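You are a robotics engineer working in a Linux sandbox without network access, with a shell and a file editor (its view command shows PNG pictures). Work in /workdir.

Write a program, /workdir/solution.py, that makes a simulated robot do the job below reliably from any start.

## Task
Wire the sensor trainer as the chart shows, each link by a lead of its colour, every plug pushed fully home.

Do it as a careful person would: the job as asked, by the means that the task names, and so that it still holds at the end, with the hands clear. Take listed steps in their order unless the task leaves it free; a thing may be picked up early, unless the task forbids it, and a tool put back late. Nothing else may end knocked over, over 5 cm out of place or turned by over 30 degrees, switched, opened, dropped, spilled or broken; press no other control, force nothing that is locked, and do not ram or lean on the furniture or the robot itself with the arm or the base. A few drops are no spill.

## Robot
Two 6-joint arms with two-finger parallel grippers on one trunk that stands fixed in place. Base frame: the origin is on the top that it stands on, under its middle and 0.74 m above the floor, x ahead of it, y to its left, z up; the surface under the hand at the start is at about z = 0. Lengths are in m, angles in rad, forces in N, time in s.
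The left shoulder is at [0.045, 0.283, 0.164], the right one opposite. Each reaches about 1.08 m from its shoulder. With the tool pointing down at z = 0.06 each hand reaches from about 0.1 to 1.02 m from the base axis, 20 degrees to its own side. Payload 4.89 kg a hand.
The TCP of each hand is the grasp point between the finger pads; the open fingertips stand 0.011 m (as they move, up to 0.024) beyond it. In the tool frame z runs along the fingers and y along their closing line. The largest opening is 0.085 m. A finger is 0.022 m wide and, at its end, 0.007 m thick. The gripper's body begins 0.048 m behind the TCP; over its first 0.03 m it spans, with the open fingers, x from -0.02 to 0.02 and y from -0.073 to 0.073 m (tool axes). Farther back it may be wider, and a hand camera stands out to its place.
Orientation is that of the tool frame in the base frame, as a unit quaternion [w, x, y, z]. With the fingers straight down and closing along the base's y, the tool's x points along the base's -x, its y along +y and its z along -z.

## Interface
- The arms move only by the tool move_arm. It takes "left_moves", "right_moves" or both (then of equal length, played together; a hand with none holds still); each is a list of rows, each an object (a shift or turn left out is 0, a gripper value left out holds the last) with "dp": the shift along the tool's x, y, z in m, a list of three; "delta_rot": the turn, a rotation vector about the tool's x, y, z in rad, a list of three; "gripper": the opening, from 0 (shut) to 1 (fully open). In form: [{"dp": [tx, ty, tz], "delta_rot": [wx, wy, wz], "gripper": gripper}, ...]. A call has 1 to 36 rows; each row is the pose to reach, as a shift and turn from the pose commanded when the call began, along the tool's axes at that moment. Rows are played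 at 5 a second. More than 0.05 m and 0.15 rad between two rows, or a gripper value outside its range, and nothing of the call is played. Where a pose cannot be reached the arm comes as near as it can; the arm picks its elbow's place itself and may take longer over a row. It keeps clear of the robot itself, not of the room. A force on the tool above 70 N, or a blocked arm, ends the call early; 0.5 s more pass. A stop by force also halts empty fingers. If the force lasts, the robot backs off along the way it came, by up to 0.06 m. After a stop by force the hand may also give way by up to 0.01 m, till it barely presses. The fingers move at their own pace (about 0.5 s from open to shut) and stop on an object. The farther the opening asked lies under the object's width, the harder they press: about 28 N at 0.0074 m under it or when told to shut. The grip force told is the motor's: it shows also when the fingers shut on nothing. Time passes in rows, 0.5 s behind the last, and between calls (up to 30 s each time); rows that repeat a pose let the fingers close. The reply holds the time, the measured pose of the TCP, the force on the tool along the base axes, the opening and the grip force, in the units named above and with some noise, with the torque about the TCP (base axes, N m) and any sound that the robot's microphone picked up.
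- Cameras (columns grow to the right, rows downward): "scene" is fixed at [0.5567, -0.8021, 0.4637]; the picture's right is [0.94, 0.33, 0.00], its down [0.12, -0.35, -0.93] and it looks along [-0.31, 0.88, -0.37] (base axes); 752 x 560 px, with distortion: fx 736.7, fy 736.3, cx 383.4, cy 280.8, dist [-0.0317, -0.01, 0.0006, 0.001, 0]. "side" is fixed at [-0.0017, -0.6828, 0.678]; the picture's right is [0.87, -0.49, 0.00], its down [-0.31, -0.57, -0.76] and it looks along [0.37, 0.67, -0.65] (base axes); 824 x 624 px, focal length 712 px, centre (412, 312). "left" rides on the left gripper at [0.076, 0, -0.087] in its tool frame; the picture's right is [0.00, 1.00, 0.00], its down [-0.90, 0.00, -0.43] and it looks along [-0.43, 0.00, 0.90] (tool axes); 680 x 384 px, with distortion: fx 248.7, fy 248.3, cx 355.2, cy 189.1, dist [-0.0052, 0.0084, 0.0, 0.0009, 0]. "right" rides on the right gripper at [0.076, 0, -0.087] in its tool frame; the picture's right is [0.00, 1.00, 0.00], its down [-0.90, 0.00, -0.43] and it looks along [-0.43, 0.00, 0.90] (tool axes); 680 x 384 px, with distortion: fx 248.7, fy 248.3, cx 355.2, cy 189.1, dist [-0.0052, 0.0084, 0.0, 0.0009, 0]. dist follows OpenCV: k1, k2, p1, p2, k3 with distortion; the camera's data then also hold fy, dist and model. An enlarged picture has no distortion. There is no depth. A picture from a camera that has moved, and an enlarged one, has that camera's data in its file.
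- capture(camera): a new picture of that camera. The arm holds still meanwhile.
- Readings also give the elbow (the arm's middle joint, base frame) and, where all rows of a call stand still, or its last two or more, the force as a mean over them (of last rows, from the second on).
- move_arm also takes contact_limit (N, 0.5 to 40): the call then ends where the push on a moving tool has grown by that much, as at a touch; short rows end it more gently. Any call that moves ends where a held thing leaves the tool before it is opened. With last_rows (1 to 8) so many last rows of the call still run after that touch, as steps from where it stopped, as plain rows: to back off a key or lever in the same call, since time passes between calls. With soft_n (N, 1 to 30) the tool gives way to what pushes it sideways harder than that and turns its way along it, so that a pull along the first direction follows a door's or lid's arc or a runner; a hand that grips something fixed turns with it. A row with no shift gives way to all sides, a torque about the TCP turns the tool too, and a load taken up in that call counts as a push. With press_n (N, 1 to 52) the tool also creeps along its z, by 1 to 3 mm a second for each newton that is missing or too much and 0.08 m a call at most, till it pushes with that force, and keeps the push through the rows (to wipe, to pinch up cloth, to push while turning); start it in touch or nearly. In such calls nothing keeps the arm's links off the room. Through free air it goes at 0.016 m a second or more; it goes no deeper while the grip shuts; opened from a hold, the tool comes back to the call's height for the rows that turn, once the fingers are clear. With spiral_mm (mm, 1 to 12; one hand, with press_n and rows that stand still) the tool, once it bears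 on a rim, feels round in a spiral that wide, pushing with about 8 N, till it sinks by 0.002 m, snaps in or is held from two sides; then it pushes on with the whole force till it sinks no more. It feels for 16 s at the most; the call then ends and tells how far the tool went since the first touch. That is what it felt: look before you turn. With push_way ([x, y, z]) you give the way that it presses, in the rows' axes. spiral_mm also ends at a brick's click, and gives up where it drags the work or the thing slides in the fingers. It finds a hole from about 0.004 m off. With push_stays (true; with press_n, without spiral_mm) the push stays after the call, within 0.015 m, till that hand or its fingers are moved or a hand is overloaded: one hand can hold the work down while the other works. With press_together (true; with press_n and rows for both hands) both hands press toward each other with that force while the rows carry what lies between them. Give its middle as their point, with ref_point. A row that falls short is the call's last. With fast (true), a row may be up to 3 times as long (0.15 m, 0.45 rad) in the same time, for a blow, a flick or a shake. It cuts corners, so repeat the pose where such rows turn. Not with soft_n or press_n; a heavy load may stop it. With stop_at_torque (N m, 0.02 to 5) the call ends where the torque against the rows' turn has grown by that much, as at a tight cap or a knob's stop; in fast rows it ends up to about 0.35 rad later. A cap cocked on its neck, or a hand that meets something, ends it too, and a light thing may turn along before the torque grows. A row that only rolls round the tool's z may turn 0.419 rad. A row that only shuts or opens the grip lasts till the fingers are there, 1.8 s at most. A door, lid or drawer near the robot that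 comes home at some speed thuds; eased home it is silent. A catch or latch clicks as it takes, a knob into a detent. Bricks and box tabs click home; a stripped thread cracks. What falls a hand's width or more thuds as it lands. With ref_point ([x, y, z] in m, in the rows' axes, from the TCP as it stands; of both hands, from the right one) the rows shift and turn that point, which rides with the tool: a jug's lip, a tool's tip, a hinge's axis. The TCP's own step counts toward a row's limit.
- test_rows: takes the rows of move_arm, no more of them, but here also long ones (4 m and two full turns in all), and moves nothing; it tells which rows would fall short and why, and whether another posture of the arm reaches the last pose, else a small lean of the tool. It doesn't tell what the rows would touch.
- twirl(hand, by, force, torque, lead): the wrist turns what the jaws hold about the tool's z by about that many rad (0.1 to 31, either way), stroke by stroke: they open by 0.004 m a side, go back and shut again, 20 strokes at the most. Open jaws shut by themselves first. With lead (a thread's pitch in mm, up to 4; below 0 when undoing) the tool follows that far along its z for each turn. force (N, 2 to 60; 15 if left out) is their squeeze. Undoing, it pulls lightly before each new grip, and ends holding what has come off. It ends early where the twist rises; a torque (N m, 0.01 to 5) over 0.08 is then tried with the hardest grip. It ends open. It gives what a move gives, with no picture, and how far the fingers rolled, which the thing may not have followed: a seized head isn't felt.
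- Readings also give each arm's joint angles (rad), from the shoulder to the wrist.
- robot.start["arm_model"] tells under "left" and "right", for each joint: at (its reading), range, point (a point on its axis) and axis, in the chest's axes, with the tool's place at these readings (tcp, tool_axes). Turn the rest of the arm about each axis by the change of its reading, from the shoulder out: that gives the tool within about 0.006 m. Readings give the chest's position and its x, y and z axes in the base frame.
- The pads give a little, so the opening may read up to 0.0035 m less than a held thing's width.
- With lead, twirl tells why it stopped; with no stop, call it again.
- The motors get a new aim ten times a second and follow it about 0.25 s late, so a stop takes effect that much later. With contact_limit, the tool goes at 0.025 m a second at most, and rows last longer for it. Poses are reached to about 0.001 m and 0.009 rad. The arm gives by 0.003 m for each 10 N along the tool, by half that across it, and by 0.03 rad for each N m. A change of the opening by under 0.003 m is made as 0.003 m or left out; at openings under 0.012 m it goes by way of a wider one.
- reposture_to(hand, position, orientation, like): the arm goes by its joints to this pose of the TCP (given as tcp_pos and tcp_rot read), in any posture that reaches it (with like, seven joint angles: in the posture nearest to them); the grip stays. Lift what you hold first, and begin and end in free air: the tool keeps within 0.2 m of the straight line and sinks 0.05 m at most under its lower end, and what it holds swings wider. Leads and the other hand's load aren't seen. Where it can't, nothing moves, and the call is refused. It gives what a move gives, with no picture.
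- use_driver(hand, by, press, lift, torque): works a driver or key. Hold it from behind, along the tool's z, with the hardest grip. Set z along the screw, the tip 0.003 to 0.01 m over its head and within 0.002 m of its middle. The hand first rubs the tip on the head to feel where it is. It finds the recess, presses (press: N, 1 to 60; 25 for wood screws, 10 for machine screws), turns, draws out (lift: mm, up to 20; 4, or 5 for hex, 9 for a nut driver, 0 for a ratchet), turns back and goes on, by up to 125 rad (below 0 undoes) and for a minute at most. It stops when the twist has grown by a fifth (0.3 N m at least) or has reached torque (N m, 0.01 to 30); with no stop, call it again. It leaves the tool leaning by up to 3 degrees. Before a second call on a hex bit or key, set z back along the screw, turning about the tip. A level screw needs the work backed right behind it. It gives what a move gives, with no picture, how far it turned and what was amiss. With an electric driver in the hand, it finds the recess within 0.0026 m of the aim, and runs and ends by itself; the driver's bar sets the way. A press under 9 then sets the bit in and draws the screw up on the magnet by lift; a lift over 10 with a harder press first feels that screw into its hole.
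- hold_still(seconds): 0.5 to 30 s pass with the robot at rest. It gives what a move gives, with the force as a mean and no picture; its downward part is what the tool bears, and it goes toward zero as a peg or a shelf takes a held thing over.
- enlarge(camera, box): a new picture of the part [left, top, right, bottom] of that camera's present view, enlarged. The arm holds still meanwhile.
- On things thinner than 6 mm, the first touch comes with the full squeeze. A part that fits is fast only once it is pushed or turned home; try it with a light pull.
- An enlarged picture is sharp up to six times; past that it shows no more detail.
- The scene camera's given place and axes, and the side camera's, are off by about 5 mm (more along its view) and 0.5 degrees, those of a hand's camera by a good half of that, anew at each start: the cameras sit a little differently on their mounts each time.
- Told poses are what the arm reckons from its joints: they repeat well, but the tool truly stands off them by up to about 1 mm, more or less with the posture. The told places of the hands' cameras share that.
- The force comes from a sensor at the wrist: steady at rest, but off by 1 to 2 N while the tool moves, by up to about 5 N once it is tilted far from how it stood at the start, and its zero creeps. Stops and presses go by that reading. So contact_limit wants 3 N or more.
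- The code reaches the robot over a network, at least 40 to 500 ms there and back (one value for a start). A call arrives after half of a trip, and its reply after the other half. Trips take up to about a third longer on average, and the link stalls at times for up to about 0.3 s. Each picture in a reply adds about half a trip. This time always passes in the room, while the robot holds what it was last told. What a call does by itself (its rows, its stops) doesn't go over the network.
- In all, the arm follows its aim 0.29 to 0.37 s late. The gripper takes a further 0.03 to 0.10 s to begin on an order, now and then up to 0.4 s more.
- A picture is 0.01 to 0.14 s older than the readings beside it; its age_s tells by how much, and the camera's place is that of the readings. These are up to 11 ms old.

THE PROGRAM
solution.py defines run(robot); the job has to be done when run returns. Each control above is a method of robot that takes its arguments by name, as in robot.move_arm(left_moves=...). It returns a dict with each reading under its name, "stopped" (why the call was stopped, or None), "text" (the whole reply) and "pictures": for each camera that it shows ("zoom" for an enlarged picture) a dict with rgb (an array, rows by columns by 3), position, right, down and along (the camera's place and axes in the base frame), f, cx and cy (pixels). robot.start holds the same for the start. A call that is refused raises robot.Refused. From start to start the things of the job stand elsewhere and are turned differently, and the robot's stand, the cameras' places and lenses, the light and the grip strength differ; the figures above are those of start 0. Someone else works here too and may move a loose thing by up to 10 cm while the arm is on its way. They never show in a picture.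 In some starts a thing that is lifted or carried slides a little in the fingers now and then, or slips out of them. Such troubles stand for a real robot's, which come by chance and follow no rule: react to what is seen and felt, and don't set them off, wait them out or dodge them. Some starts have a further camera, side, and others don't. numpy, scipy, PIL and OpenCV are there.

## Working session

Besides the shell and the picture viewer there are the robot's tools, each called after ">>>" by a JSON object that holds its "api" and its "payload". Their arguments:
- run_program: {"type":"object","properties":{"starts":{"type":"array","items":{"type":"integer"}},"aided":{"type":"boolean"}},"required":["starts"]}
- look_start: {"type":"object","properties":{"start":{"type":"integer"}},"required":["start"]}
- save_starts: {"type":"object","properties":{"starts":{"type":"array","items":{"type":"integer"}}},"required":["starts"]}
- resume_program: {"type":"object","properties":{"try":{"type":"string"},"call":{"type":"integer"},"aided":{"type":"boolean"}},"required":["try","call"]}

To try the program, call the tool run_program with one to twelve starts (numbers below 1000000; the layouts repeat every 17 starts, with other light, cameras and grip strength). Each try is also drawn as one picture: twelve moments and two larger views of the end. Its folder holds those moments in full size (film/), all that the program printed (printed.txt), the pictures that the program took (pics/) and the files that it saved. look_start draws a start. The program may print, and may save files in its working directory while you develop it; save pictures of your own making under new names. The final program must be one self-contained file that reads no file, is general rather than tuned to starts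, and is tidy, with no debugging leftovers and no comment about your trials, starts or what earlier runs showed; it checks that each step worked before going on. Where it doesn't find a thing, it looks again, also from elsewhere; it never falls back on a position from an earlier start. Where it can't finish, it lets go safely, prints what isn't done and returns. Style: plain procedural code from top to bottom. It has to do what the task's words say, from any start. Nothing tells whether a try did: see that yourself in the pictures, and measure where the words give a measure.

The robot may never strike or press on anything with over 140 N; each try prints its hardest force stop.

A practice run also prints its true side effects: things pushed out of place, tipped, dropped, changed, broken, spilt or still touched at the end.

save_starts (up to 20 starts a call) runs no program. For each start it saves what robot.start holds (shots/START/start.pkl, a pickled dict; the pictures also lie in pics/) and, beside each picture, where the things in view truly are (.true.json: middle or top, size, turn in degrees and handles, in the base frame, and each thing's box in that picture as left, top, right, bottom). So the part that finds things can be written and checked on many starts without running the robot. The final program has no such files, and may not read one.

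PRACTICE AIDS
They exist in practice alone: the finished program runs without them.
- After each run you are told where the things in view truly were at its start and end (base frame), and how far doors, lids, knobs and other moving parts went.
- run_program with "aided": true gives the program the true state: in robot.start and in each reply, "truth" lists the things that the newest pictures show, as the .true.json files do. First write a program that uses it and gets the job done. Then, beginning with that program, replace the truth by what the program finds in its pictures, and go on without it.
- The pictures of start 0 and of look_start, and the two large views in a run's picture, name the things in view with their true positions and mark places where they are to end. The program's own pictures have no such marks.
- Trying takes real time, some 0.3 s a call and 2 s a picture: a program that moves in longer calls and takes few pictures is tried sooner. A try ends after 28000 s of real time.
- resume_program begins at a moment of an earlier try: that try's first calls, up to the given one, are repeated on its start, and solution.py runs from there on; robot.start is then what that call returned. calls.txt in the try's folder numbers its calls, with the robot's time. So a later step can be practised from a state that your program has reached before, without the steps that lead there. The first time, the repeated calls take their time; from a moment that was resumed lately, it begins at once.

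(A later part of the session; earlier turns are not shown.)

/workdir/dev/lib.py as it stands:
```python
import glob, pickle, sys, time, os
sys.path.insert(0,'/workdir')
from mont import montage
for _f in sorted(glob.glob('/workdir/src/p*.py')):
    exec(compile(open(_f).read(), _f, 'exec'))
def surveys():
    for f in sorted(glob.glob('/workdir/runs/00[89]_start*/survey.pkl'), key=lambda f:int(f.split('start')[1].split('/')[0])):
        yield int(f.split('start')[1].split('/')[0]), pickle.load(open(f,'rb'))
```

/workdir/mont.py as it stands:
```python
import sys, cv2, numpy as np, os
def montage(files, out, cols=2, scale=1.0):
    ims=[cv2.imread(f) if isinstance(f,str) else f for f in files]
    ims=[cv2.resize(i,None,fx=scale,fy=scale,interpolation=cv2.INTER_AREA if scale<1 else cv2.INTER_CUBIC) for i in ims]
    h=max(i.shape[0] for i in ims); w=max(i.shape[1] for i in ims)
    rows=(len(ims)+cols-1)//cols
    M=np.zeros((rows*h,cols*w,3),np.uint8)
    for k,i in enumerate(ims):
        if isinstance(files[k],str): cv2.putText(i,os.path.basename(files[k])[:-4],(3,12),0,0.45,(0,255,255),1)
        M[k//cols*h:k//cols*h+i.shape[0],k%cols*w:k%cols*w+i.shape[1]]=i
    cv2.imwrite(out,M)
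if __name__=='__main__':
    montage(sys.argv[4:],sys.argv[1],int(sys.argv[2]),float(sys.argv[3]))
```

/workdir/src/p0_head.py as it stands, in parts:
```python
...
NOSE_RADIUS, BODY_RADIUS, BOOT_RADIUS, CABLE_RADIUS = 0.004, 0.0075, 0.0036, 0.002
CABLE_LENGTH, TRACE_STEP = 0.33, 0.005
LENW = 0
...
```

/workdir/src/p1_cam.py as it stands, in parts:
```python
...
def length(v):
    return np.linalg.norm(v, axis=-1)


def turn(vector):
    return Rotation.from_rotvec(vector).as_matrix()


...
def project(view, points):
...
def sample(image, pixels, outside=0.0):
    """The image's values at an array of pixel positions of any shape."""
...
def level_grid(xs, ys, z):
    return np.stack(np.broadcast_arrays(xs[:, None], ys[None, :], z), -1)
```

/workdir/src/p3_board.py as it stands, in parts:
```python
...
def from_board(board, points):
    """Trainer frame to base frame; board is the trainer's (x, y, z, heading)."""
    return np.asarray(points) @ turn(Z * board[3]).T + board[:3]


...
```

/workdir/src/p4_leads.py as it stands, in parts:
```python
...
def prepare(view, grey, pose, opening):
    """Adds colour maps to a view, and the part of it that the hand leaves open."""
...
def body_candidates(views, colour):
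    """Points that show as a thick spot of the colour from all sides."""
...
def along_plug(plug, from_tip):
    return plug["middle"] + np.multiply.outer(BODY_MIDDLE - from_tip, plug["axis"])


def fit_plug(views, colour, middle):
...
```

View /workdir/tmp/c.png

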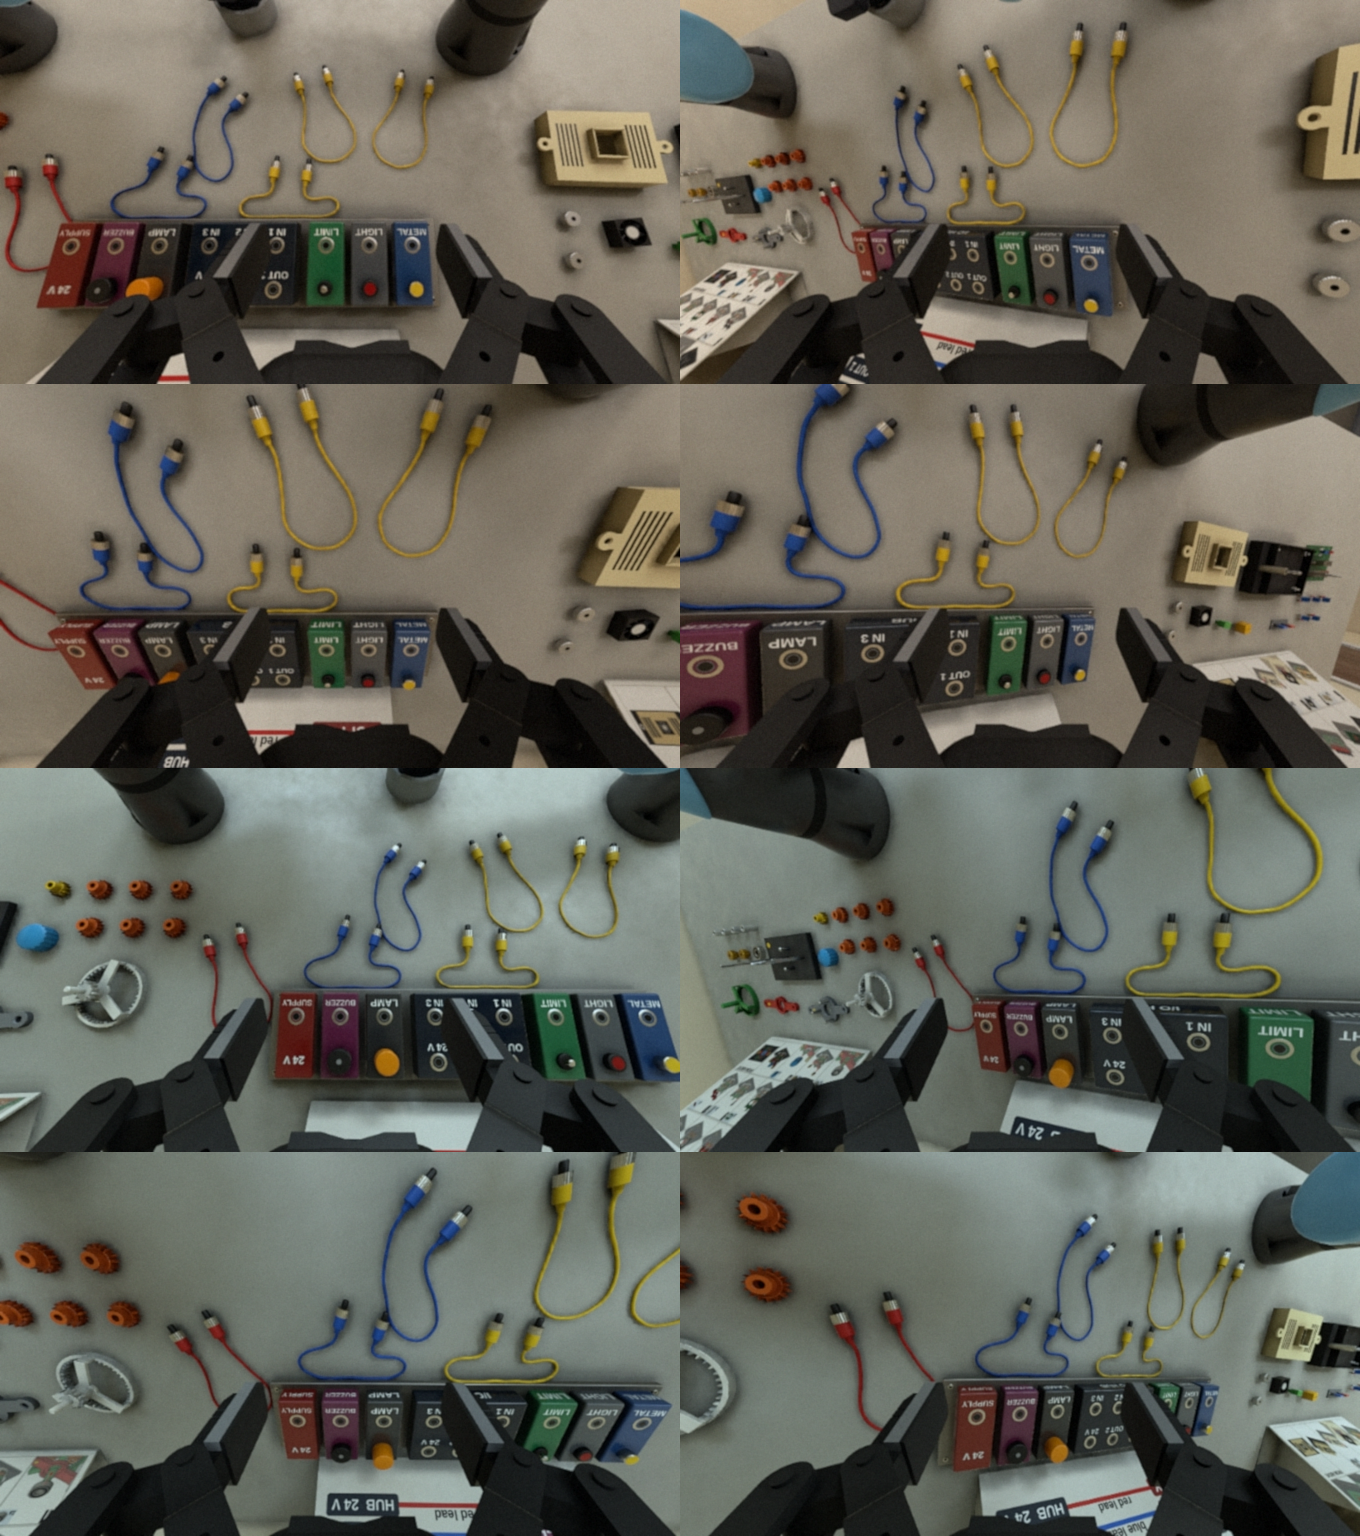

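```bash
cd /workdir && sed -i 's/CABLE_LENGTH, TRACE_STEP = 0.33,/CABLE_LENGTH, TRACE_STEP = 0.315,/' src/p0_head.py && cat > dev/t2.py <<'EOF'
from lib import *
for s,o in surveys():
  if s!=4: continue
  for h in ('left','right'):
    job=o['job']; b=job['board'][h]; print(job['fix'][h], b)
    g=from_board(b,level_grid(np.arange(-0.3,-0.06,0.01),np.arange(-0.3,0.3,0.01),0.))
    grey=np.median(np.concatenate([sample(v['rgb'],project(v,g)).reshape(-1,3) for v in o[h][:2]]),0)
    views=[]
    for v in o[h]:
        off,m=job['mount'][h]; fix=job['fix'][h]
        ax=v['axes']@turn(fix[3:]).T@m.T; p=v['eye']-ax@(off+m@fix[:3])
        views.append(prepare(v,grey,(p,ax),0.085))
    for col in (('yellow',) if h=='left' else ('blue','red')):
        for p in [fit_plug(views,col,c) for c in body_candidates(views,col)]:
            c=along_plug(p,0.0225); tr=min([t for t in v['truth'] if 'plug' in t['name']],key=lambda t:length(c-t['centre']))
            print('  ',col,(c*1000).round(),round(np.degrees(np.arctan2(-p['axis'][1],-p['axis'][0]))),round(np.degrees(np.arcsin(p['axis'][2]))),p['likeness'].round(2), (((c-tr['centre'])*1000).round(1),tr['yaw']+90) if length(c-tr['centre'])<0.015 else '')
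print([(t['name'],t['centre']) for t in v['truth'] if 'centre' in t])
EOF
cd dev && python3 t2.py; cp ../solution.py ../tmp/sol_e6.py; cat > ../solution.py <<'EOF'
import time
def run(robot):
    for box in ([155,0,555,226],[240,0,466,226],[150,0,534,384],[0,0,680,226],[0,0,680,384],[250,0,450,384],[155,-60,555,226]):
        try:
            t=time.time(); p=robot.enlarge(camera='left',box=box)['pictures']['zoom']; print(box,p['rgb'].shape,p['f'],p['cx'],p['cy'],round(time.time()-t,1))
        except robot.Refused as e: print(box,e)
    print(robot.start['arm_model'])
    import os; print(os.cpu_count())
EOF
```

```text
[ 0.00091364  0.00143583 -0.0050619  -0.00183893  0.00240966  0.00219246] [ 0.42930184  0.04631247  0.0011213  -0.00110776]
   yellow [164. 327.   6.] -16 -2 [0.2  0.12 0.79] (array([ 1.5,  2.8, -2.2]), -15.0)
   yellow [152. 277.   6.] -14 -2 [0.2  0.14 0.79] (array([ 1.6,  1.6, -1.6]), -15.0)
   yellow [312.  70.   7.] -5 -5 [0.4  0.08 0.79] (array([ 2.7,  1.5, -1.3]), -6.0)
   yellow [317. 122.   7.] -6 -5 [0.39 0.08 0.78] (array([ 2.3,  0.9, -1.1]), -6.0)
   yellow [156. 100.   6.] 16 -1 [0.19 0.15 0.76] (array([ 1.2,  1.1, -2. ]), 16.0)
   yellow [142. 150.   6.] 16 -1 [0.16 0.15 0.72] (array([ 1.7,  1. , -1.8]), 16.0)
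   yellow [490. 276.  47.] -158 -51 [-0.23  0.17  0.29] 
[ 0.000444   -0.00025676  0.00120565  0.00017606  0.00025639 -0.00334528] [4.27137404e-01 4.48208640e-02 4.06635936e-04 3.20642474e-04]
   blue [308. -75.   7.] -16 -3 [0.35 0.17 0.66] (array([ 0.7, -0.7, -0.6]), -17.0)
   blue [189.  -2.   7.] -39 -1 [0.15 0.17 0.67] (array([-0.6, -0.4, -1. ]), -38.0)
   blue [ 293. -124.    8.] -17 0 [0.54 0.18 0.66] (array([ 0.6, -0.8, -0.4]), -17.0)
   blue [158. -43.   7.] -38 0 [0.22 0.17 0.67] (array([-0.1, -0.3, -0.7]), -38.0)
   blue [480. 264.  33.] -171 -46 [-0.02 -0.2   0.57] 
   blue [474. 252.  42.] -173 -39 [ 0.02 -0.26  0.53] 
   blue [422. 262.  34.] -112 -32 [-0.08 -0.3   0.21] 
   blue [452. 275.  29.] -112 -29 [-0.02 -0.52  0.35] 
   blue [405. 269.  28.] -102 -32 [ 0.   -0.26  0.18] 
   red [ 306. -284.    8.] 19 -2 [0.46 0.16 0.74] 
   red [ 325. -332.    8.] 23 -5 [0.49 0.18 0.69] 
   red [ 430. -165.   34.] 164 -66 [-0.18 -0.35  0.63] 
   red [ 446. -165.   36.] -113 -57 [-0.29 -0.33  0.82] 
   red [ 498. -168.   36.] 170 -7 [-0.8   0.05  0.62] 
   red [ 427. -203.   34.] 137 -57 [-0.24 -0.2   0.4 ] 
   red [ 497. -201.   35.] 109 -25 [-0.77  0.05  0.49] 
   red [ 404. -188.   30.] 141 -66 [-0.26 -0.38  0.41] 
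   red [ 403. -203.   32.] 97 -19 [-0.83  0.07  0.51] 
   red [ 498. -168.   36.] 167 -4 [-0.78  0.05  0.62] 
   red [ 405. -165.   27.] -111 -48 [-0.61 -0.06  0.48] 
   red [ 405. -163.   28.] -108 -37 [-0.67  0.03  0.48] 
   red [ 497. -201.   34.] 108 -27 [-0.76  0.02  0.51] 
   red [ 441. -176.   47.] 36 -33 [ 0.17 -0.15  0.8 ] 
   red [478. 225.  46.] -24 15 [ 0.32  0.19 -0.15] 
[('yellow lead', [0.247, 0.275, 0.003]), ('yellow plug', [0.163, 0.324, 0.008]), ('yellow plug', [0.15, 0.275, 0.008]), ('yellow lead', [0.238, 0.15, 0.003]), ('yellow plug', [0.14, 0.149, 0.008]), ('yellow plug', [0.155, 0.099, 0.008]), ('yellow lead', [0.368, 0.095, 0.006]), ('yellow plug', [0.315, 0.121, 0.008]), ('yellow plug', [0.309, 0.069, 0.008]), ('blue lead', [0.261, -0.041, 0.003]), ('blue plug', [0.19, -0.002, 0.008]), ('blue plug', [0.158, -0.043, 0.008]), ('blue lead', [0.362, -0.111, 0.003]), ('blue plug', [0.307, -0.074, 0.008]), ('blue plug', [0.292, -0.123, 0.008]), ('red lead', [0.404, -0.277, 0.003])]
```

>>> {"api": "run_program", "payload": {"starts": [0]}}

```text
start 0: the program ran to its end; ended at 2 s after 7 calls; force stops 0; side effects: none; picture: runs/010_start0/film.png
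truly, at the start (base frame, m): yellow lead middle [0.374, 0.217, 0.004]; yellow plug middle [0.307, 0.248, 0.008], turned -78.0 degrees; yellow plug middle [0.318, 0.197, 0.008], turned -78.0 degrees; yellow lead middle [0.343, 0.099, 0.003]; yellow plug middle [0.264, 0.13, 0.008], turned -102.0 degrees; yellow plug middle [0.253, 0.079, 0.008], turned -102.0 degrees; yellow lead middle [0.332, 0.0, 0.003]; yellow plug middle [0.236, 0.03, 0.008], turned -80.0 degrees; yellow plug middle [0.245, -0.021, 0.008], turned -81.0 degrees; blue lead middle [0.29, -0.139, 0.006]; blue plug middle [0.208, -0.084, 0.007], turned -109.0 degrees; blue plug middle [0.191, -0.134, 0.008], turned -104.0 degrees; blue lead middle [0.269, -0.2, 0.004]; blue plug middle [0.17, -0.206, 0.007], turned -72.0 degrees; blue plug middle [0.188, -0.254, 0.008], turned -73.0 degrees; red lead middle [0.203, -0.193, 0.003]
truly, at the end (base frame, m): yellow lead middle [0.374, 0.217, 0.004]; yellow plug middle [0.307, 0.248, 0.008], turned -78.0 degrees; yellow plug middle [0.318, 0.197, 0.008], turned -78.0 degrees; yellow lead middle [0.343, 0.099, 0.003]; yellow plug middle [0.264, 0.13, 0.008], turned -102.0 degrees; yellow plug middle [0.253, 0.079, 0.008], turned -102.0 degrees; yellow lead middle [0.332, 0.0, 0.003]; yellow plug middle [0.236, 0.03, 0.008], turned -80.0 degrees; yellow plug middle [0.245, -0.021, 0.008], turned -81.0 degrees; blue lead middle [0.29, -0.139, 0.006]; blue plug middle [0.208, -0.084, 0.007], turned -109.0 degrees; blue plug middle [0.191, -0.134, 0.008], turned -104.0 degrees; blue lead middle [0.269, -0.2, 0.004]; blue plug middle [0.17, -0.206, 0.007], turned -72.0 degrees; blue plug middle [0.188, -0.254, 0.008], turned -73.0 degrees; red lead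 middle [0.203, -0.193, 0.003]
[155, 0, 555, 226] (385, 680, 3) 422.8 341.0 321.9 1.2
[240, 0, 466, 226] (385, 680, 3) 422.8 343.9 321.9 0.9
[150, 0, 534, 384] (385, 680, 3) 248.8 351.0 189.5 0.8
[0, 0, 680, 226] (385, 680, 3) 253.3 355.0 202.2 0.7
[0, 0, 680, 384] (385, 680, 3) 248.8 351.0 189.5 0.7
[250, 0, 450, 384] (385, 680, 3) 248.8 345.2 189.5 0.8
[155, -60, 555, 226] -60 is not a number from 0 to 384
{'left': {'at': [0.111, -0.05707, 0.0, 1.59506, 1.53816, 1.57132, 0.11222], 'range': [[-2.96706, 2.96706], [-1.65806, 1.95477], [0.0, 0.0], [0.03491, 2.86234], [-1.15192, 4.76475], [-2.96706, 2.96706], [-3.05433, 3.05433]], 'point': [[0.06, 0.42, 0.0], [0.0447, 0.2829, 0.0], [0.0447, 0.2829, 0.0], [0.0352, 0.4157, 0.4243], [0.4245, 0.3723, 0.4372], [0.4104, 0.2461, 0.4372], [0.5099, 0.235, 0.3372]], 'axis': [[0.0, 0.0, -1.0], [0.1109, 0.9938, 0.0], [0.0, 0.0, 0.0], [0.1109, 0.9938, 0.0], [-0.1109, -0.9938, 0.0], [0.9938, -0.1109, 0.0002], [-0.0003, -0.0004, 1.0]], 'slides': [False, False, False, False, False, False, False], 'tcp': [0.5099, 0.2351, 0.1952], 'tool_axes': [[-1.0, -0.0011, -0.0003], [-0.0011, 1.0, 0.0004], [0.0003, 0.0004, -1.0]]}, 'right': {'at': [-0.00716, 0.05306, 0.0, 1.51285, 1.56573, 1.57097, -0.00785], 'range': [[-2.96706, 2.96706], [-1.65806, 1.95477], [0.0, 0.0], [0.03491, 2.86234], [-1.15192, 4.76475], [-2.96706, 2.96706], [-3.05433, 3.05433]], 'point': [[0.06, -0.42, 0.0], [0.061, -0.282, 0.0], [0.061, -0.282, 0.0], [0.0826, -0.4132, 0.4244], [0.4746, -0.416, 0.4264], [0.4755, -0.289, 0.4264], [0.5755, -0.2897, 0.3264]], 'axis': [[0.0, 0.0, 1.0], [0.0072, 1.0, 0.0], [0.0, 0.0, 0.0], [0.0072, 1.0, 0.0], [-0.0072, -1.0, 0.0], [-1.0, 0.0072, 0.0002], [-0.0002, -0.0001, -1.0]], 'slides': [False, False, False, False, False, False, False], 'tcp': [0.5754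, -0.2897, 0.1843], 'tool_axes': [[-1.0, -0.0006, 0.0002], [-0.0006, 1.0, -0.0001], [-0.0002, -0.0001, -1.0]]}}
2
```

```bash
cd /workdir && ls runs/006_start0/pics | head -8; ls runs/005_start0/pics | grep png; python3 mont.py tmp/c.png 2 1 $(ls runs/006_start0/pics/*zoom.png | sed -n '1p;2p;11p;13p') $(ls runs/005_start0/pics/*zoom.png | sed -n '1,4p')
```

```text
000_left.json
000_left.png
000_right.json
000_right.png
000_scene.json
000_scene.png
000_side.json
000_side.png
000_left.png
000_right.png
000_scene.png
000_side.png
005_left.png
006_zoom.png
007_zoom.png
010_left.png
011_zoom.png
012_zoom.png
016_right.png
019_right.png
```

View /workdir/tmp/c.png

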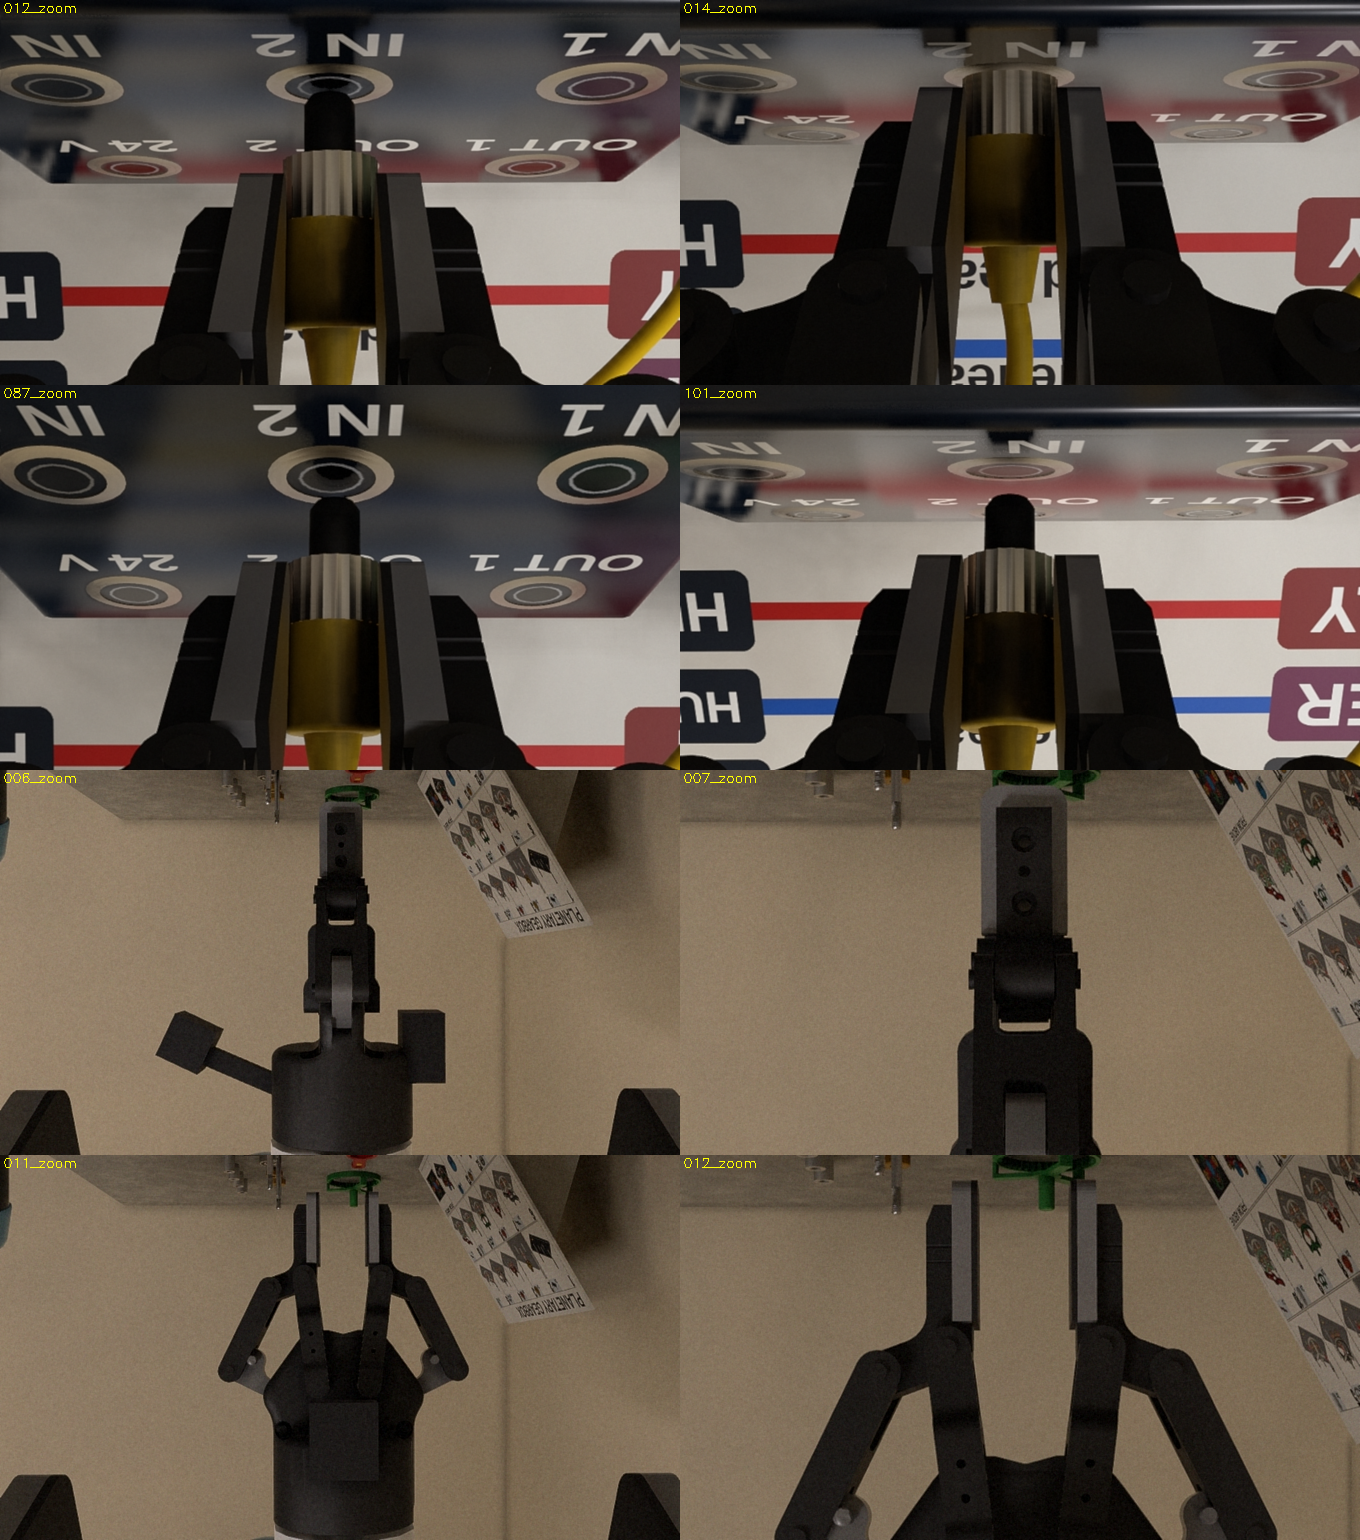

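```bash
cd /workdir && cat > dev/t2.py <<'EOF'
from lib import *
import json
for s,o in list(surveys())[::3]:
    h='left'; b=o['job']['board'][h]
    g=from_board(b,level_grid(np.arange(-0.2,-0.1,0.005),np.arange(0.1,0.2,0.005),0.))
    print(s,[np.median(sample(v['rgb'],project(v,g)).reshape(-1,3),0) for v in o[h]+o['chart']])
im=cv2.imread('/workdir/runs/006_start0/pics/101_zoom.png')[95:260,260:400]
im=(255*(im/255.)**0.6).astype(np.uint8)
cv2.imwrite('/workdir/tmp/c.png',cv2.resize(im,None,fx=5,fy=5,interpolation=cv2.INTER_CUBIC))
EOF
cd dev && python3 t2.py; grep -n -m12 -E "snap|=====" ../runs/006_start0/printed.txt | cut -c1-420; cat off.py
```

```text
0 [array([141., 126., 108.]), array([130., 117.,  99.]), array([122. , 110. ,  93.5]), array([147., 132., 115.]), array([0., 0., 0.])]
4 [array([146., 135., 119.]), array([143., 132., 115.]), array([126., 116., 101.]), array([135., 125., 110.]), array([0., 0., 0.])]
7 [array([145., 136., 118.]), array([129. , 119.5, 101. ]), array([125.5, 117. ,  98. ]), array([132., 123., 106.]), array([0., 0., 0.])]
11 [array([123., 115.,  97.]), array([114., 106.,  87.]), array([121.5, 114. ,  93. ]), array([117. , 109.5,  89. ]), array([0., 0., 0.])]
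7:===== [0, 0, 0] 0 0
12:go 21.6 right [ 0.4098 -0.0544  0.0683] err [ -0.8   0.1 -13.5] [ 0.002 -0.023 -0.006] F [-4.3, -4.5, 23.3] T [-0.16, -0.53, -0.05] w 0.0148 27.5 stop None ['heard: snap']
22:===== [0, 0, 0] 0 1
37:===== [0.0015, 0, 0] 0 0
52:===== [0.003, 0, 0] 0 1
57:go 89.3 right [ 0.4087 -0.0551  0.0675] err [ -4.9  -0.6 -14.3] [ 0.021  0.038 -0.019] F [1.5, 0.3, 1.3] T [-0.07, 0.11, 0.07] w 0.0148 27.7 stop stopped in row 4 (right hand): it sank and bears again, or is held from two sides; the commanded pose is now the measured one ['the right tool went since the first touch: [-0.0048, -0.0001, -0.0113]', 'heard: snap', 'stopped in row 4 (right hand): it sank and bears again
67:===== [-0.003, 0.002, 0] 0 1
82:===== [0, 0, 0] 0.15 1
87:go 132.0 right [ 0.411  -0.0541  0.0682] err [ -5.5   0.4 -15.8] [-0.003 -0.038 -0.03 ] F [1.1, -0.7, 0.0] T [0.12, -0.22, 0.17] w 0.0148 27.9 stop stopped in row 4 (right hand): it sank and bears again, or is held from two sides; the commanded pose is now the measured one ['the right tool went since the first touch: [-0.0055, -0.0002, -0.0122]', 'heard: snap', 'stopped in row 4 (right hand): it sank and bears aga
97:===== [0, 0, 0] -0.15 1
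import numpy as np, cv2, json, glob, os
from scipy.spatial.transform import Rotation as Rot
from scipy.optimize import least_squares
from scipy import ndimage as ndi
def load(f):
    f = f[:-4] if f.endswith('.png') else f
    c = json.load(open(f+'.json'))
    c = {k: np.array(v) if isinstance(v, list) else v for k, v in c.items()}
    c['rgb'] = cv2.imread(f+'.png')[:, :, ::-1].copy(); c['name'] = f
    return c
```

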